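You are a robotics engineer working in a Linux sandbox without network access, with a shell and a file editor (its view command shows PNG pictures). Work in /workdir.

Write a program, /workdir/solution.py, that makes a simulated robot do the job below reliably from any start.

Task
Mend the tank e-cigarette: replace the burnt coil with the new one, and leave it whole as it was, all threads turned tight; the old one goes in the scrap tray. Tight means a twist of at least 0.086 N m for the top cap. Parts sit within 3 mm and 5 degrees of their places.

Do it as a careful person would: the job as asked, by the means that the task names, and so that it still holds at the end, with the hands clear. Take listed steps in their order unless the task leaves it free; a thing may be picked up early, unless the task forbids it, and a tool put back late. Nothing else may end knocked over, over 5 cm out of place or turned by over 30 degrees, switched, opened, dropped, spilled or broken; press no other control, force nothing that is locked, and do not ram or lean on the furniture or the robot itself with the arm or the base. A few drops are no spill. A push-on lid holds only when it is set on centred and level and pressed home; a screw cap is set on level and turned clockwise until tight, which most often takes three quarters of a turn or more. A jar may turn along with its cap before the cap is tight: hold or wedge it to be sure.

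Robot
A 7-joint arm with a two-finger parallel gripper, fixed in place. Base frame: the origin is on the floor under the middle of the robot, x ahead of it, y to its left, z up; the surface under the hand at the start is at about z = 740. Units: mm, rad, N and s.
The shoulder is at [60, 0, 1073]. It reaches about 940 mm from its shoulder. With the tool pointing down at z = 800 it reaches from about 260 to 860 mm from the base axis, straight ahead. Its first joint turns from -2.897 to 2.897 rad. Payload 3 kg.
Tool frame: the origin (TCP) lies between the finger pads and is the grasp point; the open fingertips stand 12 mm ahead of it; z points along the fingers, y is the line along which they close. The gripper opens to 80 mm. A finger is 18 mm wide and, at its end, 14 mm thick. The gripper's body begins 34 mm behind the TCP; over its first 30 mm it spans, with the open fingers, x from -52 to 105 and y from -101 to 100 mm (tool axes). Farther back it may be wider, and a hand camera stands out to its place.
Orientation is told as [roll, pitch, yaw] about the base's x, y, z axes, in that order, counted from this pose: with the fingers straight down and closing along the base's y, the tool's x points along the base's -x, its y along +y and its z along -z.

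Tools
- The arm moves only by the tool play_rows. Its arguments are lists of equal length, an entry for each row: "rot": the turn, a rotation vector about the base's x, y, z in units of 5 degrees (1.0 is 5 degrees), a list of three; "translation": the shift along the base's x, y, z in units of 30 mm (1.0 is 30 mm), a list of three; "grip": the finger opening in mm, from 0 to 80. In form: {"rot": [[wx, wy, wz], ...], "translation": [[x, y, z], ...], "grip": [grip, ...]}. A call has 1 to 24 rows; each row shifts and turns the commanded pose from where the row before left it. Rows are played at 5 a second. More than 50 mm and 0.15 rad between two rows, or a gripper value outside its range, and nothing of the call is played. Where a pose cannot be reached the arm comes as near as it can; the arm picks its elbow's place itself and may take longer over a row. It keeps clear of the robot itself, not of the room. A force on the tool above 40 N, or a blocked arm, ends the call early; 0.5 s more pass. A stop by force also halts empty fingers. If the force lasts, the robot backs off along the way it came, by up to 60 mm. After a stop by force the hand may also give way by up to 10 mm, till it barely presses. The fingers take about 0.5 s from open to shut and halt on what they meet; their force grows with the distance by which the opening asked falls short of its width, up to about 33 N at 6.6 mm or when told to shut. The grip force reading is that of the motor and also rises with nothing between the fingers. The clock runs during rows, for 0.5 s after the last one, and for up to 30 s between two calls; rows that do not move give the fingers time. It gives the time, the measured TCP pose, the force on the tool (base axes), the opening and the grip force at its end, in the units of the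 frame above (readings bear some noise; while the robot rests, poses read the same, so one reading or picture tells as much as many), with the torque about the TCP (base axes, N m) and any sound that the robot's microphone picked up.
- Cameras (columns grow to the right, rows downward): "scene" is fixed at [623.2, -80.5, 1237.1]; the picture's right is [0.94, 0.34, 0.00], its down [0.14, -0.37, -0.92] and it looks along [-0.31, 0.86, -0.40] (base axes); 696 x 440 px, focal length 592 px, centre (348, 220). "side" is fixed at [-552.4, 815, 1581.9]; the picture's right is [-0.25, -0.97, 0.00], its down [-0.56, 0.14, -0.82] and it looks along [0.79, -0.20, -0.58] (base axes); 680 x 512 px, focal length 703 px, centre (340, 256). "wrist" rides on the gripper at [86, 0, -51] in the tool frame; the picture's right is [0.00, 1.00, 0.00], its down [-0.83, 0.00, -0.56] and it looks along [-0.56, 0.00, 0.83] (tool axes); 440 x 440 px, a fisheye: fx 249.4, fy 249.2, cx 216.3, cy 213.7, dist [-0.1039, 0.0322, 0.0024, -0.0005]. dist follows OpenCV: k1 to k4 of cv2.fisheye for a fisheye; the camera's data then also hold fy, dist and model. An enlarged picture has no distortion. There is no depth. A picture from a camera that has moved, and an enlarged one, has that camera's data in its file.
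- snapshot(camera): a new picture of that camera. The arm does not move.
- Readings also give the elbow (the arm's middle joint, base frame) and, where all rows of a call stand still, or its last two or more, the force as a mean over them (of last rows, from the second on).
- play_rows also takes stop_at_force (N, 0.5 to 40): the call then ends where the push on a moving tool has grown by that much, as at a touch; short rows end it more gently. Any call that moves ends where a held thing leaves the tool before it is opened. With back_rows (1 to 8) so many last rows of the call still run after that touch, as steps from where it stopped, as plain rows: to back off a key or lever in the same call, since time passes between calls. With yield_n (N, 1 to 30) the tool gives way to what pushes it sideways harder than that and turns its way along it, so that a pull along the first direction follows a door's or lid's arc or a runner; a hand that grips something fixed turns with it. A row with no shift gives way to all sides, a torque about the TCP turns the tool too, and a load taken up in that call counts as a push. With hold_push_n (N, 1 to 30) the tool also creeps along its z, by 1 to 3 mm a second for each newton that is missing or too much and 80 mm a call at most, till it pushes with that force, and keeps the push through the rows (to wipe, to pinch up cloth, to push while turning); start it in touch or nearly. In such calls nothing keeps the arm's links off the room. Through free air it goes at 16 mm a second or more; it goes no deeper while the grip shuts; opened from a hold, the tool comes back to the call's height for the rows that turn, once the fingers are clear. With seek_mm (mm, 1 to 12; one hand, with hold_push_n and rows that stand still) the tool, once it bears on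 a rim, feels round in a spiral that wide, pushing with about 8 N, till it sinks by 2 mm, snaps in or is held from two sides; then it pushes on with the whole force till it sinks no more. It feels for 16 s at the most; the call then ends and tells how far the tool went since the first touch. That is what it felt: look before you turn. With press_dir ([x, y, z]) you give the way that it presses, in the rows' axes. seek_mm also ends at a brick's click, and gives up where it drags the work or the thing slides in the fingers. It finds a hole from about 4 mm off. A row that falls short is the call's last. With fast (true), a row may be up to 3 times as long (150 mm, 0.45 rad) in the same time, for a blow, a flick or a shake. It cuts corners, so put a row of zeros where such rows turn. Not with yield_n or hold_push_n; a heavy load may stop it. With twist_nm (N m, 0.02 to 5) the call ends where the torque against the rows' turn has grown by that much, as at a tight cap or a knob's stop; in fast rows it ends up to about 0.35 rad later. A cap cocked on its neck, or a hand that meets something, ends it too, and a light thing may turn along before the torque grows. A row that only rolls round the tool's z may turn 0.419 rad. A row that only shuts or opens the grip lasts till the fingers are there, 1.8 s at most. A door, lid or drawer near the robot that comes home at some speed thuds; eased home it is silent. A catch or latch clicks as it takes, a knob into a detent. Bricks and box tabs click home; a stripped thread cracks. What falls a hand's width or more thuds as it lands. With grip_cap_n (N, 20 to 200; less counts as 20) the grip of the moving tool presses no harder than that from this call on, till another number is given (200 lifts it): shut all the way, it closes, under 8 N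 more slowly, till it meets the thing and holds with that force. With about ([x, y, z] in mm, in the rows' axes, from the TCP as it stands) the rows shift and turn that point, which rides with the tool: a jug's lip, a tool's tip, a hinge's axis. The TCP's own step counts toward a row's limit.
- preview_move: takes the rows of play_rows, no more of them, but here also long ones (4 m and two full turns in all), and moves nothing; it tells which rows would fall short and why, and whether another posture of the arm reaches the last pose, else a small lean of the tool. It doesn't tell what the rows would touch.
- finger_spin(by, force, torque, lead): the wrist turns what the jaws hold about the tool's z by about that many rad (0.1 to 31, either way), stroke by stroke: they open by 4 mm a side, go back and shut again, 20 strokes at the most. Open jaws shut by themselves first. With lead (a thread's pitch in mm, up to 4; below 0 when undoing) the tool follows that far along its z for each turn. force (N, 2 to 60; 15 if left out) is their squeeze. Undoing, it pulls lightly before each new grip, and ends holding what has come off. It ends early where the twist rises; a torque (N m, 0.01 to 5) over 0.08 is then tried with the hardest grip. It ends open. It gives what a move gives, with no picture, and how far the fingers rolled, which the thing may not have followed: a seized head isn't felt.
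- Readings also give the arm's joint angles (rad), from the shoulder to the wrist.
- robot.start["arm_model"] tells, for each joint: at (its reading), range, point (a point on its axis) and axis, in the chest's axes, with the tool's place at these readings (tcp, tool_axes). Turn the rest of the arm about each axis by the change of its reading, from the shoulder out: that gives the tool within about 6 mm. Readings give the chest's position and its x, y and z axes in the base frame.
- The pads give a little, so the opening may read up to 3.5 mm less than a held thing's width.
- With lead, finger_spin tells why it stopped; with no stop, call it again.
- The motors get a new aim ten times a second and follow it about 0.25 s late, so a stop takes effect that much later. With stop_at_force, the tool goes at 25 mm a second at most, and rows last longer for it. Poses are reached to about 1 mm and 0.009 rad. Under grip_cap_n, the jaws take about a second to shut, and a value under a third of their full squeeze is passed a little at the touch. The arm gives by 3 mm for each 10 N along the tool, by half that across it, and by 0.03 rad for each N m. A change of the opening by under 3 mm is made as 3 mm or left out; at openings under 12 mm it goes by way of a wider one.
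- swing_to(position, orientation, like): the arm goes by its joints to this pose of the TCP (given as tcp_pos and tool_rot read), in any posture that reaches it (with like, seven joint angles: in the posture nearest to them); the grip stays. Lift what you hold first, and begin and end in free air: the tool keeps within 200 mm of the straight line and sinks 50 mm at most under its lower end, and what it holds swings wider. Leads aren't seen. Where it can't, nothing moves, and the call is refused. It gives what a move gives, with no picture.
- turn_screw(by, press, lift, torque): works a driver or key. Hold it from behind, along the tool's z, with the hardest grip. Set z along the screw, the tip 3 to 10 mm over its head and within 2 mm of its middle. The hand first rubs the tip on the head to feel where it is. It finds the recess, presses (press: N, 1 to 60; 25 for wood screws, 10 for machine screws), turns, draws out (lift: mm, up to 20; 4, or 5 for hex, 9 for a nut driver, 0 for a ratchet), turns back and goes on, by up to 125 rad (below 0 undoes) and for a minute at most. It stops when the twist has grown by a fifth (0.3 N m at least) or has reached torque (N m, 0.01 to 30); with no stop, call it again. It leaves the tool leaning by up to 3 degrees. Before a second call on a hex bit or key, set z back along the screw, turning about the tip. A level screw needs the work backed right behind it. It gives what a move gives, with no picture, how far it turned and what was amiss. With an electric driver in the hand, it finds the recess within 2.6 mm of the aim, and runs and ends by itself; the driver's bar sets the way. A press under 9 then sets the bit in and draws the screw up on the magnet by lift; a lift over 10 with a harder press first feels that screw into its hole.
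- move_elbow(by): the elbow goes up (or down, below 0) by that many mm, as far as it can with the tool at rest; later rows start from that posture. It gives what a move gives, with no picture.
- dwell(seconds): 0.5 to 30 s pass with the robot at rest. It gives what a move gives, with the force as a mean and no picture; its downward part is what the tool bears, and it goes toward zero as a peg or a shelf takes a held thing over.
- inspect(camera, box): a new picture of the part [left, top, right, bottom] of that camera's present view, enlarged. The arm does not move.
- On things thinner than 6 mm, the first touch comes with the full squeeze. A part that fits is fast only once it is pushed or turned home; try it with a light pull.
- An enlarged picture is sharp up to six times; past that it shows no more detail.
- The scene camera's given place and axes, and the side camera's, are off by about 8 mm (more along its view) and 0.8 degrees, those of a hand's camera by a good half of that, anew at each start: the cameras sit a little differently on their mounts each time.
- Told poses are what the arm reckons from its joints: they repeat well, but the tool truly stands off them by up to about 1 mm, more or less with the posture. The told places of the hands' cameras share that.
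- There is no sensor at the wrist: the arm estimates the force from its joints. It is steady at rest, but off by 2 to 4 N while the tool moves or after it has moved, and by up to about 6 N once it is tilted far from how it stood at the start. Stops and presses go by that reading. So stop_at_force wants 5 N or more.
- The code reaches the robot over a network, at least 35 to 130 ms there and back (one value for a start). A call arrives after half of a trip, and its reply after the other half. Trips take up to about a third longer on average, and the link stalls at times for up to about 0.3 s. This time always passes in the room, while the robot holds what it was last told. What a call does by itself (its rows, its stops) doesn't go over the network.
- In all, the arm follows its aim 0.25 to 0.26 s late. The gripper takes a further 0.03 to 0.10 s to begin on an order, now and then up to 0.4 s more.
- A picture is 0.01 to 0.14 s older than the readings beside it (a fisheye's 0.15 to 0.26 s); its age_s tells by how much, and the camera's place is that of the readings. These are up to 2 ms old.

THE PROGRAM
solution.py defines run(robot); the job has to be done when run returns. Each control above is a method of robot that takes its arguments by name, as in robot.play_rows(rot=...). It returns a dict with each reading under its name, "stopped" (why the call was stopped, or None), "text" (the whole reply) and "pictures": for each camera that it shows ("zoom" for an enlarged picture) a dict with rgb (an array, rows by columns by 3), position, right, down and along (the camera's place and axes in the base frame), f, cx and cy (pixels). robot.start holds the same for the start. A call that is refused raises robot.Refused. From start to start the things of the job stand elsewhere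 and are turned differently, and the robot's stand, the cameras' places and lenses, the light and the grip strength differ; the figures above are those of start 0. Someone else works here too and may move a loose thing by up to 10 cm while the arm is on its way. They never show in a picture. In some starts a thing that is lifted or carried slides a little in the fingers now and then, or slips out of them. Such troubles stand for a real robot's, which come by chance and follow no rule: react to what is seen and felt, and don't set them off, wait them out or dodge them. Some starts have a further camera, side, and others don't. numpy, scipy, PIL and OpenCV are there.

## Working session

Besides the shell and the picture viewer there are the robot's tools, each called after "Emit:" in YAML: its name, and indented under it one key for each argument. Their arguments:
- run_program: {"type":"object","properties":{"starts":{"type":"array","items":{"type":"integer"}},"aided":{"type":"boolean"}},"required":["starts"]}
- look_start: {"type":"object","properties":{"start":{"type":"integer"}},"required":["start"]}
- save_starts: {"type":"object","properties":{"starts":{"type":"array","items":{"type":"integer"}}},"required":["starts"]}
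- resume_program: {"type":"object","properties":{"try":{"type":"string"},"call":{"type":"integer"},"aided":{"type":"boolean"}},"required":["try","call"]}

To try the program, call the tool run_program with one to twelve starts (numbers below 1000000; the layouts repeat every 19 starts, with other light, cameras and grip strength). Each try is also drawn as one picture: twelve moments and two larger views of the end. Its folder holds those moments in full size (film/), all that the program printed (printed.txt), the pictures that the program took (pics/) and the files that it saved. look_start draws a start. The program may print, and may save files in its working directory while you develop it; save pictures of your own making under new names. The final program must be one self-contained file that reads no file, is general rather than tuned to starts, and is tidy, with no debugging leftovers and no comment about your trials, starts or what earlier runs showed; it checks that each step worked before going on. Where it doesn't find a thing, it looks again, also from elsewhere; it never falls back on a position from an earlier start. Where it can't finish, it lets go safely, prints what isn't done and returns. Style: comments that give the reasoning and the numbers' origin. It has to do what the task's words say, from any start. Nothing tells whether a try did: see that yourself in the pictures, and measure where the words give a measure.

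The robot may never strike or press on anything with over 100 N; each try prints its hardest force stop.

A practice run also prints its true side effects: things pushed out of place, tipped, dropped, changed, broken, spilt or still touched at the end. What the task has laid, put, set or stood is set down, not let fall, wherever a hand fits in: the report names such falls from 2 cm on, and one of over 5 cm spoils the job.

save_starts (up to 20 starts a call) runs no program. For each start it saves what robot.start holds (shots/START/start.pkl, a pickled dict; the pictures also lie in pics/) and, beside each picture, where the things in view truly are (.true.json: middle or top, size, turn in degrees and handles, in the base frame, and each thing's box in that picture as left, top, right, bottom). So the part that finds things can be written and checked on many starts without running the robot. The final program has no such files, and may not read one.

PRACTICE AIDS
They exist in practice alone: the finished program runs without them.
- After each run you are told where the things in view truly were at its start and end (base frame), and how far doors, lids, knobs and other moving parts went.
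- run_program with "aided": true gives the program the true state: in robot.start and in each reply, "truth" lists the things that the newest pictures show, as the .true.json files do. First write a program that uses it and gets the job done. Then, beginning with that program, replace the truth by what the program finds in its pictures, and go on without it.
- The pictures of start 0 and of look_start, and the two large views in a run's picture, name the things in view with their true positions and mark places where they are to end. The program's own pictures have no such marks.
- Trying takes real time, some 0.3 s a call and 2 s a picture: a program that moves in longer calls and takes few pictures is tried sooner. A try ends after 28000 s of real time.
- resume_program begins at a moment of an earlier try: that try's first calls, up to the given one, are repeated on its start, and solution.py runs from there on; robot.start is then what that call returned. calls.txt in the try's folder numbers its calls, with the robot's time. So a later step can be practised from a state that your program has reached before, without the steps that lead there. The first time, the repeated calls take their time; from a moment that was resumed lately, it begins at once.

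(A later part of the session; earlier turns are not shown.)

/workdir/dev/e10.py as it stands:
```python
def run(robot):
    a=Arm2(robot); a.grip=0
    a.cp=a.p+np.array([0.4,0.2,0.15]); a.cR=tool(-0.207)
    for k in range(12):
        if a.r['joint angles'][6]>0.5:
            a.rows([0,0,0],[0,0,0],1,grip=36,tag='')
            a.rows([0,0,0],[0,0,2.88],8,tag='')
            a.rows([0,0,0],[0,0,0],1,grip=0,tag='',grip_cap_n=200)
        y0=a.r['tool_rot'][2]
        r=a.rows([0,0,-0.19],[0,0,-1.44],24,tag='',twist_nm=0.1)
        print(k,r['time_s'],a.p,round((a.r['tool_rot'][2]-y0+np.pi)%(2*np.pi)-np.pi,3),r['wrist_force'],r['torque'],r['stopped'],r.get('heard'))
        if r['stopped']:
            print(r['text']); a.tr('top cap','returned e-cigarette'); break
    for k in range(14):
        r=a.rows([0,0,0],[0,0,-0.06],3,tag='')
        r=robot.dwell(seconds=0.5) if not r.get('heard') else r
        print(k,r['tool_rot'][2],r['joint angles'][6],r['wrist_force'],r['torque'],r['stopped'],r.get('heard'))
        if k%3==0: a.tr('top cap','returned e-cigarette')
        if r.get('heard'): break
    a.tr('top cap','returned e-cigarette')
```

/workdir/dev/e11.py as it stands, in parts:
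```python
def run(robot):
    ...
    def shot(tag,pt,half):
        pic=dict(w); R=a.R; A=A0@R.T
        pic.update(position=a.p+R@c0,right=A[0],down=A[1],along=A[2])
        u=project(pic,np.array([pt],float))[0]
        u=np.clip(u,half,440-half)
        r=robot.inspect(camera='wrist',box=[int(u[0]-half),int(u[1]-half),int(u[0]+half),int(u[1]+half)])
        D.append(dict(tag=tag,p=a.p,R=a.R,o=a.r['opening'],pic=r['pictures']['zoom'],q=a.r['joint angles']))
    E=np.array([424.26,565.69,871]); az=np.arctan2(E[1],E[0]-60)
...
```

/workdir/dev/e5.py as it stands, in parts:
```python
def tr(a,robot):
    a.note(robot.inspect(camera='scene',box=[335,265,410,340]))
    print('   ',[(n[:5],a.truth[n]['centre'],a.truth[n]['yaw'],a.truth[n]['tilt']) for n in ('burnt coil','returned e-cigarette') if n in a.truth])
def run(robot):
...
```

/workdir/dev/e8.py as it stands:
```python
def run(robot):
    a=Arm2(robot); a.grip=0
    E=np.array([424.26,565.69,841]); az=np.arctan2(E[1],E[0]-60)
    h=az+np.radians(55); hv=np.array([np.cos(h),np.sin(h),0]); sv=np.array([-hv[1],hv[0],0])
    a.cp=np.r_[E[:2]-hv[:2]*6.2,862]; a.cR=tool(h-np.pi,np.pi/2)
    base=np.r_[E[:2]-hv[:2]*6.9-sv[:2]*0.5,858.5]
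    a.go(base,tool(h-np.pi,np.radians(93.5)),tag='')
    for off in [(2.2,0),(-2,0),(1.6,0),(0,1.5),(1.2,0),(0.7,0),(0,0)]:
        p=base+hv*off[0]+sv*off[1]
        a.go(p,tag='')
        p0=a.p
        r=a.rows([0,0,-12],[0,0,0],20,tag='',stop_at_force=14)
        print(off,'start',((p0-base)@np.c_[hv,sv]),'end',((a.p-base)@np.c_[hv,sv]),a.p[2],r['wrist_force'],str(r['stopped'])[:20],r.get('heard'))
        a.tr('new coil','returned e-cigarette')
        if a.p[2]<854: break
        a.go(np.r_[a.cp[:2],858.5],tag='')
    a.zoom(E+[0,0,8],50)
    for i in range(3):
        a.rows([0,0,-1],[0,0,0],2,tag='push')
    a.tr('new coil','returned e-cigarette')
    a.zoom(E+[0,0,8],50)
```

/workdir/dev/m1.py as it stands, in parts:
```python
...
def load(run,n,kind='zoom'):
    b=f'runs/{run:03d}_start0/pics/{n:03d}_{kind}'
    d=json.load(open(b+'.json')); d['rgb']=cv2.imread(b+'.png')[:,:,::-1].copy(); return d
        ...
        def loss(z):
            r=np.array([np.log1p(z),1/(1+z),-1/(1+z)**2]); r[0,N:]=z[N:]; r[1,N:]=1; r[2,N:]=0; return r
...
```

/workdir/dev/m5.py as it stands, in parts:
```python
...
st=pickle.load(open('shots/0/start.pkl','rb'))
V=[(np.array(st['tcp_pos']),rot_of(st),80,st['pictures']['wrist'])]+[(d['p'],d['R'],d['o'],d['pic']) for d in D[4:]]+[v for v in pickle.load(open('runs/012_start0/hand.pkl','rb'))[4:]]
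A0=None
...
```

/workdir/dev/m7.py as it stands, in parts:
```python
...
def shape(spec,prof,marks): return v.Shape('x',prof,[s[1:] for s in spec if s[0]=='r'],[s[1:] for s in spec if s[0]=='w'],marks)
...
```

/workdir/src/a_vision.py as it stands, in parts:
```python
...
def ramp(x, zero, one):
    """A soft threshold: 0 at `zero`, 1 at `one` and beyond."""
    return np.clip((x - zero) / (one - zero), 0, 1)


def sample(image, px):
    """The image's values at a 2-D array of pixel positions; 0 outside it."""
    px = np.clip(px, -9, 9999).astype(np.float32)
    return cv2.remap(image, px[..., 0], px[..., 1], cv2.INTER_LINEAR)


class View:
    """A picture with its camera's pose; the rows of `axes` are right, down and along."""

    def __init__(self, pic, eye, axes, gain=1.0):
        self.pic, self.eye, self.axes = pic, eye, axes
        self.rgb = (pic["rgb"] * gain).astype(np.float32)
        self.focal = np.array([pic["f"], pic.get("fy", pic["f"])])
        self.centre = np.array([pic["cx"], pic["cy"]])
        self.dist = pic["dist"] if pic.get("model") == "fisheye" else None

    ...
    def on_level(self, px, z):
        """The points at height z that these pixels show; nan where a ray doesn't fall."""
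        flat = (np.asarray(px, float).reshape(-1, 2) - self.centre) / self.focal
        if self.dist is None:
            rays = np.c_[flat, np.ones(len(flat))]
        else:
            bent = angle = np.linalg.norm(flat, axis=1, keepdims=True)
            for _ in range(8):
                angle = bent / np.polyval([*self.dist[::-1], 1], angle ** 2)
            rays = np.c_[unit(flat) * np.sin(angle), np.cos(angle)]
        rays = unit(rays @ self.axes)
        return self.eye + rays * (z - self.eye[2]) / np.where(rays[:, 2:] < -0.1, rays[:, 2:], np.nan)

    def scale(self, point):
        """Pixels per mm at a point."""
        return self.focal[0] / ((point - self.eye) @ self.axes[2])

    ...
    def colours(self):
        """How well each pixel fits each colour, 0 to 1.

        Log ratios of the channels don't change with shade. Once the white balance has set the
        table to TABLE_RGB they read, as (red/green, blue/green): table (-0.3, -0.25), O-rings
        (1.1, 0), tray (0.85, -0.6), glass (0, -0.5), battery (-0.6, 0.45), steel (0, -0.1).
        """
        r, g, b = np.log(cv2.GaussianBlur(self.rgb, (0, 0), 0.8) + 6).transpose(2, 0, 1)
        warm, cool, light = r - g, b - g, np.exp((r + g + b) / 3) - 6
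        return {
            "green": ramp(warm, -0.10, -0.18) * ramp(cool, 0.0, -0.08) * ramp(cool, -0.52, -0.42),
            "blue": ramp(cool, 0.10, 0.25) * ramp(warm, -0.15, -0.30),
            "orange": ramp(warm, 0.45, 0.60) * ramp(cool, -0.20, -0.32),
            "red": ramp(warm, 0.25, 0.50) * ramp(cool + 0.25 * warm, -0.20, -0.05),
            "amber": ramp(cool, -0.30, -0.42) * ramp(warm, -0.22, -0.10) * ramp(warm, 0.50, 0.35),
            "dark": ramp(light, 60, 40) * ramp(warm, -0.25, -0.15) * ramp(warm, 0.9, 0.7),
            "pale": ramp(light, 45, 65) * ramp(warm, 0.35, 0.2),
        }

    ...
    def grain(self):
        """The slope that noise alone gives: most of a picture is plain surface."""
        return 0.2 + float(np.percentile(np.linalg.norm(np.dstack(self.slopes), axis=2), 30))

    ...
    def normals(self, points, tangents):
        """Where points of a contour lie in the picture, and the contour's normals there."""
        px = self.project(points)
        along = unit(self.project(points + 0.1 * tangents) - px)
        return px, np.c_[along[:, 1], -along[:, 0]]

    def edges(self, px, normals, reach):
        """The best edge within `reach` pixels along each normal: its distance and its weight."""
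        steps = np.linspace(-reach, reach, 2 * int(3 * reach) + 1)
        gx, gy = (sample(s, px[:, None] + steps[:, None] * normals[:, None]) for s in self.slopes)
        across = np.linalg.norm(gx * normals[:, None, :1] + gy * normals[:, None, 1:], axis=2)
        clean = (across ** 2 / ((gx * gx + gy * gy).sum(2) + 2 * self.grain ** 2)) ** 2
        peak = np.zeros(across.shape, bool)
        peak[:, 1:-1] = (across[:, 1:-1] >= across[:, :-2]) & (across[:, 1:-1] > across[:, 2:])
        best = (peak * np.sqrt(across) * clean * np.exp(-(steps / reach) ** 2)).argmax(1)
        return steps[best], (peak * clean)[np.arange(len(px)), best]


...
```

View /workdir/dev/a.png

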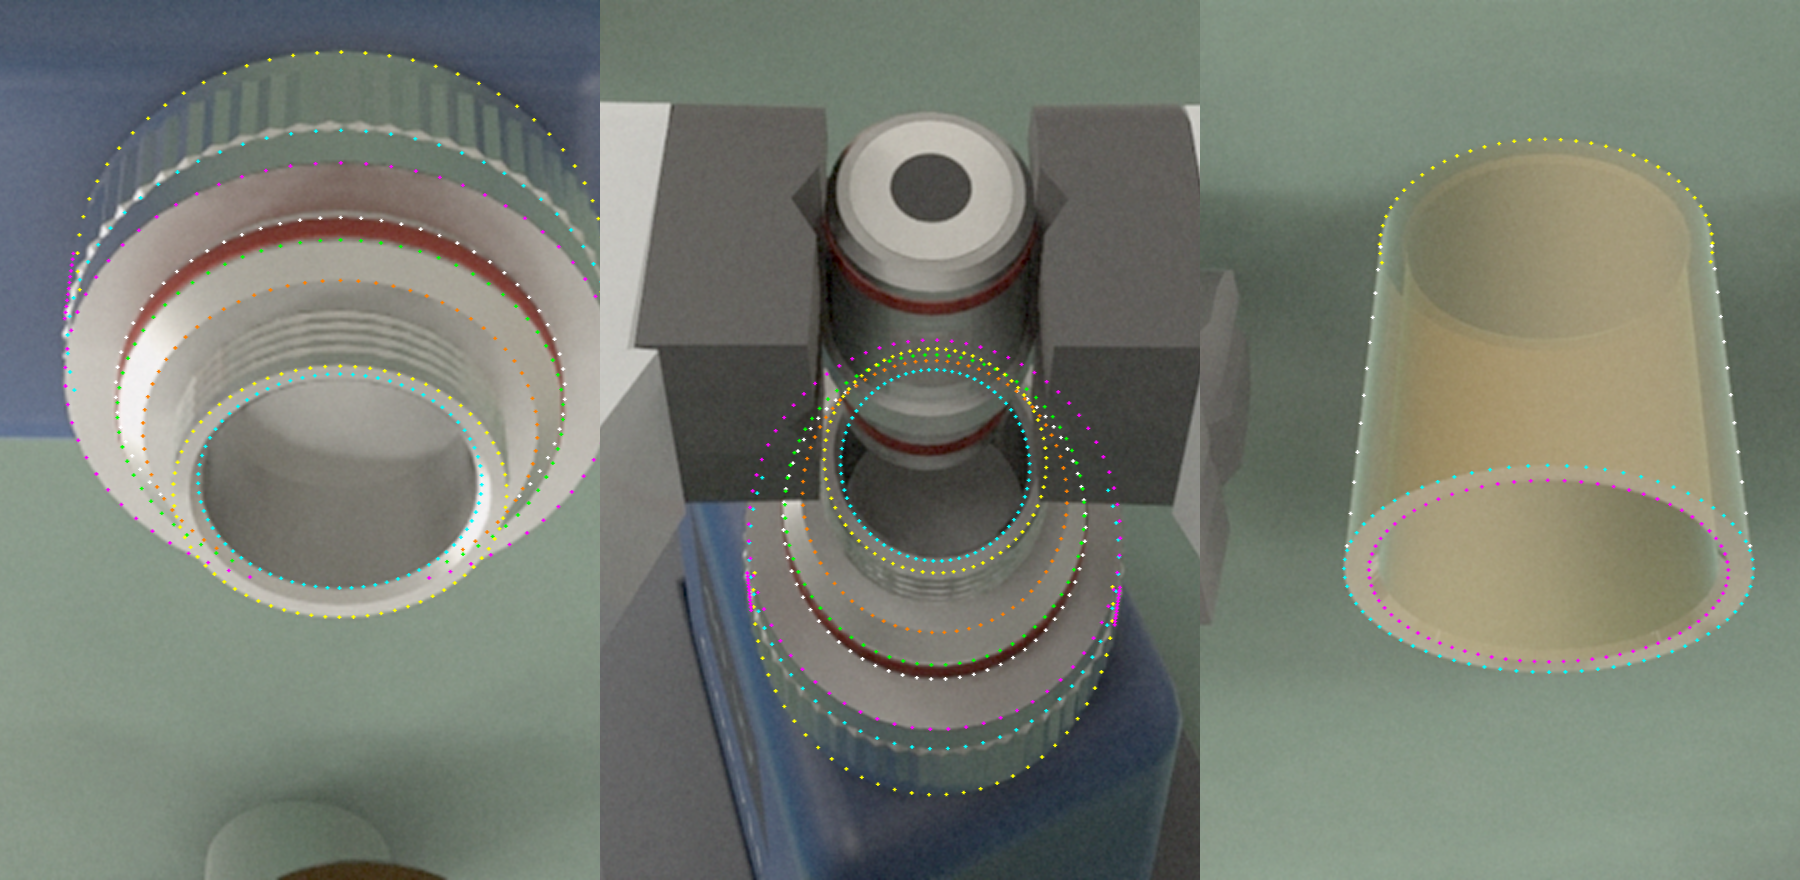

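```bash
cd /workdir; cat > src/prog.py <<'EOF'
"""Replace the burnt coil of a tank e-cigarette.

The tank is a stack: a base on the battery, the coil pushed into the base, the glass set over it and
the top cap screwed down on both. The cap and the glass are taken off and stood on the table, the burnt
coil is twisted out and set in the tray, and the stack is built up again with the new coil.

All parts are turned, so each is found by fitting its circles and walls to an enlarged picture from the
hand's camera. Each step looks before it grips, looks again at what it holds, and is checked afterwards;
a part that was moved or has slipped is searched for and taken up as it lies.
Units are mm, rad and N. Sizes of the parts and of the hand were measured in close pictures.
"""
from collections import namedtuple
from functools import cached_property, lru_cache

import cv2
import numpy as np
from scipy.spatial.transform import Rotation

UP = np.array([0.0, 0.0, 1.0])
TABLE = 740.0  # the height of the work surface
TABLE_RGB = np.array([75.0, 100.0, 80.0])  # pictures are balanced so that the table has this colour
SHOULDER = np.array([60.0, 0.0])

# The hand, in tool axes. Boxes are (lowest corner, highest corner).
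CAMERA_AT = np.array([86.0, 0.0, -51.0])
CAMERA_AXES = np.array([[0, 1, 0], [-0.82687, 0, -0.56239], [-0.56239, 0, 0.82687]])
PALM = [((-30, -101, -100), (30, 101, -34)), ((-52, -22, -90), (-28, 22, -44))]
CAMERA_AND_WRIST = [((30, -18, -90), (105, 18, -44)), ((-55, -55, -230), (55, 55, -100))]
GROOVES = np.array([0.0, 0.0, 5.5])  # the pads' V-grooves cross here, and centre a round part

# Pointing level, the hand reaches the tank when it comes in 55 degrees askew to the arm. It gets
# there without running the last joint into its stop by way of a yaw of -1 rad. Both count from the arm.
LEVEL_YAW = np.radians(55 - 180)
YAW_BEFORE_LEVEL = -1.0

# The task asks for 0.086 N m. The wrist's torque is only an estimate, so ask for twice that.
TIGHT = 0.17
THREAD_PITCH = 0.85
TRIES = 6


class Mishap(Exception):
    """A step went wrong in a way that a fresh look and another try may put right."""


class Stuck(Exception):
    """The job can't be finished."""


def unit(v):
    return v / np.maximum(np.linalg.norm(v, axis=-1, keepdims=True), 1e-9)


def turn(rotvec):
    return Rotation.from_rotvec(rotvec).as_matrix()


def heading(angle):
    return np.array([np.cos(angle), np.sin(angle), 0.0])


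def azimuth(point):
    return np.arctan2(*(point[:2] - SHOULDER)[::-1])


def wrap_near(angle, other):
    return other + (angle - other + np.pi) % (2 * np.pi) - np.pi


def tool_axes(yaw, pitch=0.0):
    """At pitch 0 the fingers point down and the camera sits opposite the heading `yaw`."""
    return turn(yaw * UP) @ turn([0, pitch, 0]) @ np.diag([-1.0, 1.0, -1.0])


def ramp(x, zero, one):
    """A soft threshold: 0 at `zero`, 1 at `one` and beyond."""
    return np.clip((x - zero) / (one - zero), 0, 1)


def sample(image, px):
    """The image's values at a 2-D array of pixel positions; 0 outside it."""
    px = np.clip(px, -9, 9999).astype(np.float32)
    return cv2.remap(image, px[..., 0], px[..., 1], cv2.INTER_LINEAR)


def opened(mask, width):
    """What is left of a mask where a disc of this width, in pixels, fits into it."""
    inner = cv2.distanceTransform(mask.astype(np.uint8), cv2.DIST_L2, 5) > width / 2
    return mask & (cv2.distanceTransform((~inner).astype(np.uint8), cv2.DIST_L2, 5) <= width / 2 + 1)


# ---------------------------------------------------------------- pictures

class View:
    """A picture with its camera's pose; the rows of `axes` are right, down and along."""

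    def __init__(self, pic, eye, axes, gain=1.0):
        self.eye, self.axes = np.array(eye), np.array(axes)
        self.focal = np.array([pic["f"], pic.get("fy", pic["f"])])
        self.centre = np.array([pic["cx"], pic["cy"]])
        self.dist = pic["dist"] if pic.get("model") == "fisheye" else None
        # The green table is in nearly every picture and serves as a grey card.
        few = cv2.blur(pic["rgb"], (5, 5))[::4, ::4].reshape(-1, 3) * gain
        table = (few[:, 1] > 1.13 * few[:, 0]) & (few[:, 1] > 1.02 * few[:, 2]) & (few[:, 1] > 20)
        self.gain = gain * TABLE_RGB / np.median(few[table], axis=0) if table.mean() > 0.08 else gain
        self.rgb = (pic["rgb"] * self.gain).astype(np.float32)

    def project(self, points):
        q = (points - self.eye) @ self.axes.T
        if self.dist is None:
            flat = q[..., :2] / np.maximum(q[..., 2:], 1e-6)
        else:
            angle = np.arctan2(np.linalg.norm(q[..., :2], axis=-1, keepdims=True), q[..., 2:])
            flat = unit(q[..., :2]) * angle * np.polyval([*self.dist[::-1], 1], angle ** 2)
        return flat * self.focal + self.centre

    def on_level(self, px, z):
        """The points at height z that these pixels show; nan where a ray doesn't fall."""
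        flat = (np.asarray(px, float).reshape(-1, 2) - self.centre) / self.focal
        if self.dist is None:
            rays = np.c_[flat, np.ones(len(flat))]
        else:
            bent = angle = np.linalg.norm(flat, axis=1, keepdims=True)
            for _ in range(8):
                angle = bent / np.polyval([*self.dist[::-1], 1], angle ** 2)
            rays = np.c_[unit(flat) * np.sin(angle), np.cos(angle)]
        rays = unit(rays @ self.axes)
        return self.eye + rays * (z - self.eye[2]) / np.where(rays[:, 2:] < -0.1, rays[:, 2:], np.nan)

    def scale(self, point):
        """Pixels per mm at a point."""
        offset = point - self.eye
        return self.focal[0] / (offset @ self.axes[2] if self.dist is None else np.linalg.norm(offset))

    def shows(self, px):
        inside = ((px > 4) & (px < np.array(self.rgb.shape[1::-1]) - 5)).all(-1)
        # The corners of a fisheye picture are black.
        return inside if self.dist is None else inside & (np.linalg.norm(px - self.centre, axis=-1) < 235)

    @cached_property
    def colours(self):
        """How well each pixel fits each colour, 0 to 1.

        Log ratios of the channels don't change with shade. As (red/green, blue/green) they read about:
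        table (-0.3, -0.2), O-rings (1.1, 0), tray (0.85, -0.6), glass (0, -0.5), battery (-0.6, 0.45).
        """
        r, g, b = np.log(cv2.GaussianBlur(self.rgb, (0, 0), 0.8) + 6).transpose(2, 0, 1)
        warm, cool, light = r - g, b - g, np.exp((r + g + b) / 3) - 6
        return {
            "green": ramp(warm, -0.10, -0.18) * ramp(cool, 0.02, -0.06) * ramp(cool, -0.52, -0.42),
            "blue": ramp(cool, 0.12, 0.26) * ramp(warm, -0.15, -0.30),
            "orange": ramp(warm, 0.45, 0.60) * ramp(cool, -0.20, -0.32),
            "red": ramp(warm, 0.25, 0.50) * ramp(cool + 0.25 * warm, -0.20, -0.05),
            "amber": ramp(cool, -0.26, -0.38) * ramp(warm, -0.22, -0.10) * ramp(warm, 0.50, 0.35),
            "dark": ramp(light, 65, 45) * ramp(warm, -0.25, -0.15),
            "pale": ramp(light, 45, 65) * ramp(warm, 0.35, 0.2),
        }

    def blobs(self, colour):
        """The pixels, as (column, row), of each patch of a colour."""
        mask = cv2.morphologyEx((self.colours[colour] > 0.5).astype(np.uint8), cv2.MORPH_CLOSE, np.ones((3, 3)))
        count, labels, stats, _ = cv2.connectedComponentsWithStats(mask)
        return [np.argwhere(labels == k)[:, ::-1] for k in range(1, count) if stats[k, cv2.CC_STAT_AREA] > 25]

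    @cached_property
    def slopes(self):
        smooth = cv2.GaussianBlur(self.rgb, (0, 0), 1.1)
        return cv2.Sobel(smooth, -1, 1, 0) / 8, cv2.Sobel(smooth, -1, 0, 1) / 8

    @cached_property
    def grain(self):
        """The slope that noise alone gives: most of a picture is plain surface."""
        return 0.2 + float(np.percentile(np.linalg.norm(np.dstack(self.slopes), axis=2), 30))

    @cached_property
    def crests(self):
        """Thin edges, as vectors at twice their normal's angle so that polarity doesn't count."""
        gx, gy = self.slopes
        double = np.dstack([(gx * gx - gy * gy).sum(2), 2 * (gx * gy).sum(2)])
        strength = np.sqrt(np.linalg.norm(double, axis=2))
        angle = np.arctan2(double[..., 1], double[..., 0]) / 2
        normal = np.dstack([np.cos(angle), np.sin(angle)])
        px = np.dstack(np.meshgrid(np.arange(gx.shape[1]), np.arange(gx.shape[0])))
        near, far = ([sample(strength, px + side * step * normal) for side in (-1, 1)] for step in (1, 3))
        # Shading slopes as well, but evenly; an edge stands out from the slope 3 px beside it.
        rise = np.maximum(strength - np.minimum(*far), 0) * (strength >= np.maximum(*near))
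        return (unit(double) * (rise ** 2 / (rise ** 2 + (1.5 * self.grain) ** 2))[..., None]).astype(np.float32)

    def normals(self, points, tangents):
        """Where points of a contour lie in the picture, and the contour's normals there."""
        px = self.project(points)
        along = unit(self.project(points + 0.1 * tangents) - px)
        return px, np.c_[along[:, 1], -along[:, 0]]

    def edges(self, px, normals, reach):
        """The best edge within `reach` pixels along each normal: its distance and its weight."""
        steps = np.linspace(-reach, reach, 2 * int(3 * reach) + 1)
        gx, gy = (sample(s, px[:, None] + steps[:, None] * normals[:, None]) for s in self.slopes)
        across = np.linalg.norm(gx * normals[:, None, :1] + gy * normals[:, None, 1:], axis=2)
        clean = (across ** 2 / ((gx * gx + gy * gy).sum(2) + 2 * self.grain ** 2)) ** 2
        peak = np.zeros(across.shape, bool)
        peak[:, 1:-1] = (across[:, 1:-1] >= across[:, :-2]) & (across[:, 1:-1] > across[:, 2:])
        best = (peak * np.sqrt(across) * clean * np.exp(-(steps / reach) ** 2)).argmax(1)
        return steps[best], (peak * clean)[np.arange(len(px)), best]


# ---------------------------------------------------------------- models, and fitting them to pictures

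class Pose:
    """Where a part is: the middle of its lower end, and its axis toward the upper end.

    `side`, a direction across the axis, matters only for what isn't round.
    """

    def __init__(self, foot, axis=UP, side=(0, 0, 0)):
        self.foot, self.axis, self.side = np.array(foot, float), unit(np.array(axis, float)), np.array(side, float)

    def at(self, z):
        return self.foot + z * self.axis

    def moved(self, shift, R=np.eye(3), about=np.zeros(3)):
        return Pose(about + R @ (self.foot - about) + shift, R @ self.axis, R @ self.side)


class Part:
    """A turned part, with z along its axis from its lower end.

    outline: (z, r) of its outside; rims: (r, z) of circles that show as edges; walls: (r, from z, to z)
    of cylinders; marks: (colour, r, z) of coloured circles, the most telling one first; seat: the height of
    its lower end over the base's in the tank; hold: the z at which the pads take it; squeeze: the grip force.
    """

    def __init__(self, name, outline, rims, walls, marks, seat=0.0, hold=0.0, squeeze=33):
        self.name, self.outline = name, np.array(outline, float)
        self.rims, self.walls, self.marks = rims, walls, marks
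        self.seat, self.hold, self.squeeze = seat, hold, squeeze
        self.length, self.radius = self.outline.max(0)

    def middle(self, pose):
        return pose.at(self.length / 2)

    def flipped(self, pose):
        return Pose(pose.at(self.length), -pose.axis)

    def surface(self, pose):
        """Points on the part's outside."""
        across = np.linalg.svd(pose.axis[None])[2][1:]
        circle = np.array([heading(a)[:2] for a in np.linspace(0, 2 * np.pi, 16, endpoint=False)]) @ across
        return np.concatenate([pose.at(z) + r * circle for z, r in self.outline])

    def hides(self, pose, points, eye):
        """Which of these points the part hides from the eye."""
        rays = unit(eye - points)
        size = np.hypot(self.length / 2, self.radius)
        first = np.maximum(0.6, ((self.middle(pose) - points) * rays).sum(1) - size)
        sight = (points - pose.foot)[:, None] + rays[:, None] * (first[:, None] + np.arange(0, 2 * size, 0.8))[..., None]
        z = sight @ pose.axis
        r = np.linalg.norm(sight - z[..., None] * pose.axis, axis=-1)
        return (r < np.interp(z, *self.outline.T, left=0, right=0) - 0.3).any(1)

    def drawing(self, pose, view, screen):
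        """What the view should show: contour points with their tangents, and points by colour."""
        to_eye = view.eye - pose.foot
        front = unit(to_eye - pose.axis * (to_eye @ pose.axis))
        side = np.cross(pose.axis, front)

        def on_wall(r, z, angle):
            out = np.cos(angle)[:, None] * front + np.sin(angle)[:, None] * side
            return pose.foot + np.reshape(z, (-1, 1)) * pose.axis + r * out, np.cross(pose.axis, out)

        def seen(points):
            return ~(self.hides(pose, points, view.eye) | screen(points))

        lines = [on_wall(r, z, np.linspace(-np.pi, np.pi, int(5 * r) + 12, endpoint=False)) for r, z in self.rims]
        for r, low, high in self.walls:
            z = np.arange(low, high, 0.8)
            grazing = np.full(len(z), np.arccos(r / max(to_eye @ front, r)))
            lines += [(on_wall(r, z, s * grazing)[0], np.tile(pose.axis, (len(z), 1))) for s in (-1, 1)]
        points, tangents = (np.concatenate(each) for each in zip(*lines))
        # Only the near side of a mark: toward its ends it blurs into the background.
        marks = [(colour, on_wall(r, z, np.linspace(-1, 1, 15))[0]) for colour, r, z in self.marks]
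        marks = [(colour, p[seen(p)]) for colour, p in marks]
        keep = seen(points)
        return points[keep], tangents[keep], [(colour, p) for colour, p in marks if len(p) > 2]


class Fingers:
    """The straight edges of the black pads and the white fingers; the pose is the tool's."""

    # For one finger, in tool axes, with y counted outward from the pad's face.
    EDGES = [((7.75, 9.36, -2), (7.75, 9.36, 10)), ((7.75, 1.5, 12), (7.75, 8.5, 12)),
             ((6, 8.02, -3.63), (-7, 8.02, -3.63)), ((-8.4, 1.5, -3.85), (-9.1, 7, -3.7)),
             ((7.7, 14.29, -2), (7.65, 14.29, 9))]
    MARKS = [("dark", (7.75, 7, -2), (7.75, 7, 10)), ("pale", (7.7, 12, -2), (7.7, 12, 10))]
    length = 8.0

    def __init__(self, opening):
        self.opening = opening

    def middle(self, pose):
        return pose.at(self.length / 2)

    def drawing(self, pose, view, screen):
        R = np.c_[np.cross(pose.side, pose.axis), pose.side, pose.axis]

        def both(a, b):
            line = np.linspace(a, b, 12) + [0, self.opening / 2, 0]
            return pose.foot + np.array([line, line * [1, -1, 1]]) @ R.T

        lines = np.concatenate([both(a, b) for a, b in self.EDGES])
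        tangents = unit(np.gradient(lines, axis=1))
        marks = [(colour, both(a, b).reshape(-1, 3)) for colour, a, b in self.MARKS]
        return lines.reshape(-1, 3), tangents.reshape(-1, 3), marks


BASE = Part(
    "base",
    outline=[(0, 12.8), (8.5, 12.7), (8.51, 10.2), (10.7, 10.2), (12, 8.9), (12.01, 7.3), (15.1, 7.3)],
    rims=[(12.85, 0), (12.7, 8.5), (10.3, 9.3), (10.15, 10.7), (8.9, 12), (7.33, 15.9)],
    walls=[(13, 1, 6)], marks=[("red", 10.3, 10)])
COIL = dict(
    outline=[(0, 5.3), (0.75, 6), (6.64, 6), (6.65, 7.1), (8.7, 7.1), (8.71, 6.5), (19.95, 6.5), (20.65, 5.75)],
    rims=[(6, 0.75), (6, 2.4), (6, 3.6), (7.15, 6.65), (7.15, 8.7), (6.5, 17.8), (6.5, 19), (6.5, 19.95),
          (5, 20.7), (2.5, 20.7)],
    walls=[(6, 1, 6), (6.5, 9, 17)], seat=9.2, hold=16.3)
RED_RINGS = [("red", 6.5, 18.4), ("red", 6, 3)]
NEW_COIL = Part("new coil", marks=RED_RINGS + [("pale", 6.5, 16.5)], **COIL)
OLD_COIL = Part("burnt coil", marks=RED_RINGS + [("dark", 6.5, 16.5)], **COIL)
GLASS = Part(
    "glass", outline=[(0, 12.5), (23.95, 12.5)], rims=[(12.55, 0.1), (12.5, 24), (11, 24)],
    walls=[(12.5, 1, 23)], marks=[("amber", 12.5, 14)], seat=8.5, hold=15.0, squeeze=20)
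CAP = Part(
    "top cap",
    outline=[(0, 9.25), (20.1, 9.25), (20.15, 12.9), (33, 12.9), (34, 11.85), (34.01, 6.9), (37, 6.9), (37.01, 6.4),
             (48.85, 6.4), (49.85, 5.4)],
    rims=[(9.25, 0), (12.85, 20.15), (12.85, 33), (11.85, 34), (6.9, 34.05), (6.9, 37), (6.4, 48.85), (5.4, 49.9)],
    walls=[(9.25, 1, 19), (13.1, 21, 31), (6.4, 38, 48)], marks=[("dark", 6.4, 43)], seat=12.4, hold=27.8)
BASE_HEIGHT = 85.3  # the battery's top over the table

Fit = namedtuple("Fit", "pose edges colour")  # with the shares of the contour and of the marks that were found


def colour_share(view, marks, shifts):
    shares = [sample(view.colours[colour], view.project(p + shifts[:, None])).mean(1) for colour, p in marks]
    return np.prod(shares, axis=0) ** (1 / len(shares)) if shares else np.zeros(len(shifts))


def search(view, model, guesses, frame, reach, screen):
    """Slide each guess along the first two columns of `frame`; the poses that fit best come first.

    The parts have many parallel rims 1 to 3 mm apart, so just following the nearest edges from a rough
    guess would often end one rim off.
    """
    step = max(0.5, reach / 14)
    blur = max(1.0, 0.6 * step * view.scale(guesses[0].foot))
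    field = cv2.GaussianBlur(view.crests, (0, 0), blur) * np.float32(2.5 * blur)  # 1 on a clear edge
    grid = np.arange(-reach, reach + step / 2, step)
    shifts = np.dstack(np.meshgrid(grid, grid)).reshape(-1, 2) @ frame[:, :2].T
    found = []
    for guess in guesses:
        points, tangents, marks = model.drawing(guess, view, screen)
        if len(points) >= 30:
            nx, ny = view.normals(points, tangents)[1].T
            agree = sample(field, view.project(points + shifts[:, None])) * np.c_[nx * nx - ny * ny, 2 * nx * ny]
            score = np.clip(agree.sum(2), -0.3, 1).mean(1) + 0.3 * colour_share(view, marks, shifts)
            found.append((score.max(), guess.moved(shifts[score.argmax()])))
    return [pose for _, pose in sorted(found, key=lambda each: -each[0])]


def snap_to_edges(view, model, pose, frame, slack, screen):
    """Least squares on the nearest edges. slack: the shifts and turns to expect along frame's columns."""
    total, prior, scale = np.zeros(6), 1 / np.square(slack), view.scale(pose.foot)
    for reach in np.maximum(2.0, scale * np.array([0.8, 0.6, 0.45, 0.35, 0.3])):
        points, tangents, marks = model.drawing(pose, view, screen)
        if len(points) < 30:
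            return Fit(pose, 0.0, 0.0)
        px, normals = view.normals(points, tangents)
        gap, weight = view.edges(px, normals, reach)
        weight = weight * view.shows(px)
        moves = list(frame.T) + [np.cross(e, points - model.middle(pose)) for e in frame.T]
        J = np.array([((view.project(points + 1e-3 * m) - px) * normals).sum(1) / 1e-3 for m in moves]).T
        step = np.zeros(6)
        for _ in range(4):
            # Neighbouring points err together, so each counts as if it were good to 2 px only.
            w = weight / (1 + ((gap - J @ step) / (0.3 * reach)) ** 2) / 2 ** 2
            step = np.linalg.solve(J.T @ (w[:, None] * J) + np.diag(prior), J.T @ (w * gap) - prior * total)
        total += step
        pose = pose.moved(frame @ step[:3], turn(frame @ step[3:]), model.middle(pose))
    hit = (weight > 0.3) & (np.abs(gap - J @ step) < max(1.0, 0.13 * scale))
    return Fit(pose, hit.mean(), colour_share(view, marks, np.zeros((1, 3)))[0])


def best_fit(view, model, guesses, frame, reach, slack, screen):
    fits = [Fit(guesses[0], 0.0, 0.0)]
    for pose in search(view, model, guesses, frame, reach, screen)[:4]:
        if reach > 8:
            pose = (search(view, model, [pose], frame, 2.5, screen) or [pose])[0]
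        fits.append(snap_to_edges(view, model, pose, frame, slack, screen))
    return max(fits, key=lambda fit: fit.edges + 0.3 * fit.colour)


def resting_poses(part, middle, floor):
    """Every way in which a part can rest on a level floor, with its middle over a point."""
    stands = Pose([*middle[:2], floor])
    poses = [stands] + ([] if part is GLASS else [Pose(stands.at(part.length), -UP)])
    # A coil lies on its flange and its upper end; the cap on its ring, or on that and its chimney.
    for slope in {GLASS: [0], CAP: [0, 0.19]}.get(part, [-0.055]):
        for angle in np.arange(0, np.pi if part is GLASS else 2 * np.pi, np.pi / 18):
            axis = unit(heading(angle) + slope * UP)
            pose = Pose(middle - axis * part.length / 2, axis)
            poses.append(pose.moved(UP * (floor - part.surface(pose)[:, 2].min())))
    return poses


# ---------------------------------------------------------------- the arm and its camera

def finger_boxes(opening):
    """Each finger is a pad, and a stem that flares outward behind it."""
    return [((-9, min(s * near, s * far), back), (9, max(s * near, s * far), front)) for s in (-1, 1)
            for near, far, back, front in ((opening / 2, opening / 2 + 14.3, -4, 12),
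                                           (opening / 2 + 8, opening / 2 + 28, -34, -4))]


@lru_cache
def hand_points(opening):
    """Points on the outside of the hand, at most 8 mm apart."""
    points = []
    for low, high in PALM + CAMERA_AND_WRIST + finger_boxes(opening):
        grid = np.stack(np.meshgrid(*[np.linspace(a, b, int((b - a) / 8) + 2) for a, b in zip(low, high)]), -1)
        points.append(grid[((grid == low) | (grid == high)).any(-1)])
    return np.concatenate(points)


class Arm:
    """Moves in terms of the TCP, a yaw and a pitch: the fingers always close along a level line."""

    def __init__(self, robot):
        self.robot, self.state = robot, robot.start
        self.grip = float(np.clip(self.opening, 0, 80))
        self.part = self.held = None  # what the fingers hold, and its pose in tool axes
        self.yaw = 0.0
        self.recount_yaw()

    @property
    def p(self):
        return np.array(self.state["tcp_pos"], float)

    @property
    def R(self):
        return Rotation.from_euler("xyz", self.state["tool_rot"]).as_matrix() @ tool_axes(0)

    @property
    def opening(self):
        return self.state["opening"]

    @property
    def pitch(self):
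        return np.arctan2(-self.R[:, 2] @ heading(self.yaw), -self.R[2, 2])

    @property
    def carried(self):
        return self.held.moved(self.p, self.R)

    def recount_yaw(self):
        """Take the yaw's whole turns from the last joint, which reads 0 when the yaw is the arm's azimuth."""
        self.track_yaw(azimuth(self.p) - self.state["joint angles"][6])

    def track_yaw(self, about):
        self.yaw = wrap_near(np.arctan2(-self.R[0, 1], self.R[1, 1]), about)

    def way(self, corners, step=30.0):
        """Poses (TCP, yaw, pitch) along straight legs, each at most one row from the last."""
        poses = []
        for (p, *angles), (q, *to) in zip(corners, corners[1:]):
            # A row may turn 0.15 rad.
            rows = max(np.linalg.norm(q - p) / step, np.linalg.norm(np.subtract(to, angles)) / 0.13)
            for t in np.linspace(0, 1, int(rows) + 2)[1:]:
                poses.append((p + t * (q - p), *(np.array(angles) + t * np.subtract(to, angles))))
        return poses

    def play(self, shifts, turns, **options):
        """One call of play_rows, from mm and rad; notices a held part's loss."""
        self.state = self.robot.play_rows(translation=(np.array(shifts) / 30).tolist(), grip=[self.grip] * len(shifts),
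                                          rot=(np.array(turns) / np.radians(5)).tolist(), **options)
        self.track_yaw(self.yaw + np.sum(turns, axis=0)[2] / 2)
        if self.part and self.opening < 8:
            part, self.part = self.part, None
            raise Mishap(f"the {part.name} slipped out of the fingers")
        return self.state["stopped"]

    def follow(self, poses, **options):
        """Go through these poses. Returns why the arm stopped early, or None."""
        path = [(self.p, self.R)] + [(p, tool_axes(yaw, pitch)) for p, yaw, pitch in poses]
        # The arm lags by 0.25 s and a picture by as much again, so one still row ends the move.
        path.append(path[-1])
        shifts = [q - p for (p, _), (q, _) in zip(path, path[1:])]
        turns = [Rotation.from_matrix(Q @ R.T).as_rotvec() for (_, R), (_, Q) in zip(path, path[1:])]
        for k in range(0, len(shifts), 24):
            if self.play(shifts[k:k + 24], turns[k:k + 24], **options):
                return self.state["stopped"]
        return None

    def go(self, p, yaw=None, pitch=None, step=30.0, **options):
        to = (np.array(p, float), self.yaw if yaw is None else yaw, self.pitch if pitch is None else pitch)
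        return self.follow(self.way([(self.p, self.yaw, self.pitch), to], step), **options)

    def go_exactly(self, p, yaw, pitch):
        """Friction in the joints leaves up to 1 mm of a move undone; ask again for what is missing."""
        for _ in range(5):
            askew = Rotation.from_matrix(self.R.T @ tool_axes(yaw, pitch)).magnitude()
            if np.linalg.norm((p - self.p) * [1, 1, 0.5]) < 0.35 and askew < 0.012:
                break
            self.go(p, yaw, pitch)
        if np.linalg.norm(p - self.p) > 3:
            raise Mishap("the hand can't get to its place")

    def lower(self, by, force, step=2.0):
        """Go straight down until the push grows by `force`; returns whether it did."""
        rows = min(24, int(by / step) + 1)
        return bool(self.play([-UP * by / rows] * rows, np.zeros((rows, 3)), stop_at_force=force))

    def set_grip(self, opening, **options):
        self.grip = float(opening)
        self.play(np.zeros((3, 3)), np.zeros((3, 3)), **options)

    def let_go(self, room=14):
        self.part = None
        self.set_grip(min(80, self.opening + room))

    def spin(self, **options):
        self.state = self.robot.finger_spin(**options)
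        self.recount_yaw()
        return self.state["text"]


class Eye:
    """The hand's camera. Its pose is taken from the tool's, so that their common error drops out."""

    def __init__(self, arm):
        self.arm, self.robot = arm, arm.robot
        self.at, self.axes = CAMERA_AT, CAMERA_AXES
        self.wide = self.robot.start["pictures"]["wrist"]
        self.gain = self.view(self.wide, 1.0).gain

    def view(self, pic, gain):
        return View(pic, self.arm.p + self.arm.R @ self.at, self.axes @ self.arm.R.T, gain)

    def snapshot(self):
        view = self.view(self.robot.snapshot(camera="wrist")["pictures"]["wrist"], self.gain)
        self.gain = view.gain
        return view

    def zoom(self, points, margin):
        """An enlarged picture of some points and a margin, in mm, around them."""
        wide = self.view(self.wide, 1.0)
        px = wide.project(points)
        size = wide.rgb.shape[0]
        half = np.ptp(px, axis=0).max() / 2 + margin * wide.scale(points.mean(0))
        half = np.clip(half, size / 12, size / 2)  # past six times there is no more detail
        centre = np.clip((px.min(0) + px.max(0)) / 2, half, size - half)
        box = [int(v) for v in (*(centre - half), *(centre + half))]
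        return self.view(self.robot.inspect(camera="wrist", box=box)["pictures"]["zoom"], self.gain)

    def behind_hand(self, points):
        """Which points the fingers and the palm hide."""
        start = (points - self.arm.p) @ self.arm.R
        with np.errstate(divide="ignore", invalid="ignore"):
            per_mm = 1 / (self.at - start)
            hidden = np.zeros(points.shape[:-1], bool)
            for low, high in PALM + finger_boxes(self.arm.opening):
                a, b = (low - start) * per_mm, (high - start) * per_mm
                hidden |= np.maximum(np.minimum(a, b).max(-1), 0) < np.minimum(np.maximum(a, b).min(-1), 1)
        return hidden

    def calibrate(self):
        """The camera sits some 4 mm and 0.5 degrees off its told place; the fingers show by how much."""
        arm = self.arm
        arm.set_grip(44)
        tool, fingers = Pose(arm.p, arm.R[:, 2], arm.R[:, 1]), Fingers(arm.opening)
        view = self.zoom(fingers.drawing(tool, None, None)[0], 10)
        guesses = [tool.moved(depth * view.axes[2]) for depth in np.arange(-9, 9.1, 1.5)]
        fit = best_fit(view, fingers, guesses, view.axes.T, 8, [3, 3, 3, 0.005, 0.005, 0.005], None)
        if fit.edges < 0.6:
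            return False
        seen = np.c_[np.cross(fit.pose.side, fit.pose.axis), fit.pose.side, fit.pose.axis]
        self.at, self.axes = (view.eye - fit.pose.foot) @ seen, view.axes @ seen
        return True

    def locate(self, part, guesses, reach, rise=1.0, tilt=0.01, view=None):
        """The pose of a part that isn't in the hand, or None if it isn't within `reach` of a guess.

        rise and tilt: by how much its height and its axis may differ from the guess.
        """
        arm = self.arm
        view = view or self.zoom(np.concatenate([part.surface(guess) for guess in guesses]), reach + 2)

        def screen(points):
            return self.behind_hand(points) | (arm.part.hides(arm.carried, points, view.eye) if arm.part else False)

        fit = best_fit(view, part, guesses, np.eye(3), reach, [3, 3, rise, tilt, tilt, 0.1], screen)
        return fit.pose if fit.edges > 0.42 and fit.colour > 0.25 else None

    def check_grip(self):
        """Measure how the part sits in the fingers; it can slide between the pads and turn about their line."""
        arm, part = self.arm, self.arm.part
        view = self.zoom(part.surface(arm.carried), 7)
        frame, pads = arm.R[:, [0, 2, 1]], arm.p + arm.R @ GROOVES
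        for reach, swing in ((4, 0.1), (12, 0.9)):
            guesses = [arm.carried.moved(0, turn(a * frame[:, 2]), pads) for a in np.arange(-swing, swing + 0.01, 0.1)]
            fit = best_fit(view, part, guesses, frame, reach, [2, 2, 0.5, 0.01, 0.01, 0.06], self.behind_hand)
            if fit.edges > 0.5 and fit.colour > 0.2:
                arm.held = fit.pose.moved(-arm.R.T @ arm.p, arm.R.T)
                return True
        return False


# ---------------------------------------------------------------- what stands on the table

class Room:
    """A map of the table around the tank, to keep the hand off things."""

    CELL, HALF = 2.0, 480.0
    LOW = 31.0  # the holder is the highest of the low things; the tray and the block are lower
    BATTERY = 37.0  # its far corners lie this far from the tank's axis
    LEAN = 0.35  # the leaflet's board leans back by 0.5 mm for each mm of height

    def __init__(self, base):
        self.base, self.corner = base, base[:2] - self.HALF
        steps = np.arange(0, 2 * self.HALF, self.CELL)
        self.cells = np.dstack([*np.meshgrid(self.corner[0] + steps, self.corner[1] + steps),
                                np.full((len(steps),) * 2, TABLE)])
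        self.bare = np.zeros(self.cells.shape[:2], bool)
        self.to_tall = self.to_low = None
        self.stack = CAP.seat + CAP.length  # how high the tank stands over its base
        self.loose = {}  # the parts on the table, with their poses

    def distances(self, mask):
        outside, inside = (cv2.distanceTransform(m.astype(np.uint8), cv2.DIST_L2, 5) for m in (~mask, mask))
        return (outside - inside) * np.float32(self.CELL)

    def read(self, view, eye):
        """Which cells a picture shows, and which of them are bare."""
        px = view.project(self.cells)
        shown = view.shows(px) & ~eye.behind_hand(self.cells)
        return shown, shown & (sample(view.colours["green"], px) > 0.5)

    def add(self, view, eye):
        """Pictures from different places add up: a cell that one of them shows green is bare."""
        self.bare |= self.read(view, eye)[1]
        # Only the leaflet's board and what lies past the table's edge are over 110 mm across.
        self.to_tall = self.distances(opened(~self.bare, 110 / self.CELL))
        self.to_low = self.distances(opened(~self.bare, 3))

    def refresh(self, view, eye):
        """Loose things may have been moved: believe the newest picture."""
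        shown, bare = self.read(view, eye)
        self.bare = np.where(shown, bare, self.bare)
        self.to_low = self.distances(opened(~self.bare, 3))

    def forget(self, part, pose):
        """Clear the cells that a part covers or hides, as it is about to be taken."""
        self.loose.pop(part, None)
        self.bare |= np.linalg.norm((self.cells - part.middle(pose))[..., :2], axis=-1) < part.length / 2 + part.radius + 8
        self.to_low = self.distances(opened(~self.bare, 3))

    def lookup(self, distances, points):
        return sample(distances, (np.reshape(points, (1, -1, 3))[..., :2] - self.corner) / self.CELL)[0]

    def clearance(self, points, low_things=True):
        """The least distance from these points to anything that stands on the table."""
        def column(centre, radius, top):
            return np.maximum(np.linalg.norm((points - centre)[:, :2], axis=1) - radius, points[:, 2] - top)

        height = points[:, 2] - TABLE
        gaps = [np.maximum(self.lookup(self.to_tall, points) + self.LEAN * height, height - 280),
                column(self.base, self.BATTERY, self.base[2]), column(self.base, 14, self.base[2] + self.stack)]
        if low_things:
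            gaps.append(np.maximum(self.lookup(self.to_low, points), height - self.LOW))
        for part, pose in self.loose.items():
            outside = part.surface(pose) - part.middle(pose)
            gaps.append(column(part.middle(pose), np.linalg.norm(outside[:, :2], axis=1).max(),
                               part.middle(pose)[2] + outside[:, 2].max()))
        return min(gap.min() for gap in gaps)

    def hand_clearance(self, p, yaw, pitch, opening, low_things=True):
        return self.clearance(p + hand_points(round(opening)) @ tool_axes(yaw, pitch).T, low_things)


def batteries(view):
    """Places of blue patches of the battery's size, each with the share of green around it.

    The leaflet shows blue batteries too, but on white.
    """
    found = []
    for px in view.blobs("blue"):
        point = view.on_level(px.mean(0), TABLE + 0.75 * BASE_HEIGHT)[0]
        if np.isfinite(point).all() and 250 < np.hypot(*point[:2]) < 950:
            scale = view.scale(point)
            if 500 < len(px) / scale ** 2 < 5000:
                ring = px.mean(0) + np.array([[r * scale * heading(a)[:2] for a in np.arange(0, 6.2, 0.2)] for r in (50, 65)])
                found.append((sample(view.colours["green"], ring).mean(), point))
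    return sorted((each for each in found if each[0] > 0.15), key=lambda each: -each[0])


def odd_spots(view, part, around):
    """Points where something small lies on the table or in the tray, those with the part's colour first."""
    scale = view.scale(around)
    thing = np.maximum(view.colours["green"], view.colours["orange"]) < 0.5
    odd = (thing & ~opened(thing, 32 * scale)).astype(np.float32)  # no part is over 26 mm thick
    colour = part.marks[0][0]
    tint = view.colours[colour] * (6 if colour == "red" else 2 * odd)  # the red rings are thin
    heat = cv2.GaussianBlur(odd + tint.astype(np.float32), (0, 0), 6 * scale)
    peaks = np.argwhere((heat == cv2.dilate(heat, np.ones((int(24 * scale),) * 2))) & (heat > 0.2))
    peaks = peaks[np.argsort(-heat[tuple(peaks.T)])]
    return [p for p in view.on_level(peaks[:, ::-1], TABLE + part.radius) if np.isfinite(p).all()]


# ---------------------------------------------------------------- the job

Grasp = namedtuple("Grasp", "swing pitch")  # swing: the hand's yaw, less the heading of a lying part's lower end


def stands(pose):
    return abs(pose.axis[2]) > 0.8


class Job:
    def __init__(self, robot):
        self.robot, self.arm = robot, Arm(robot)
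        self.eye = Eye(self.arm)
        self.room = self.tray = None
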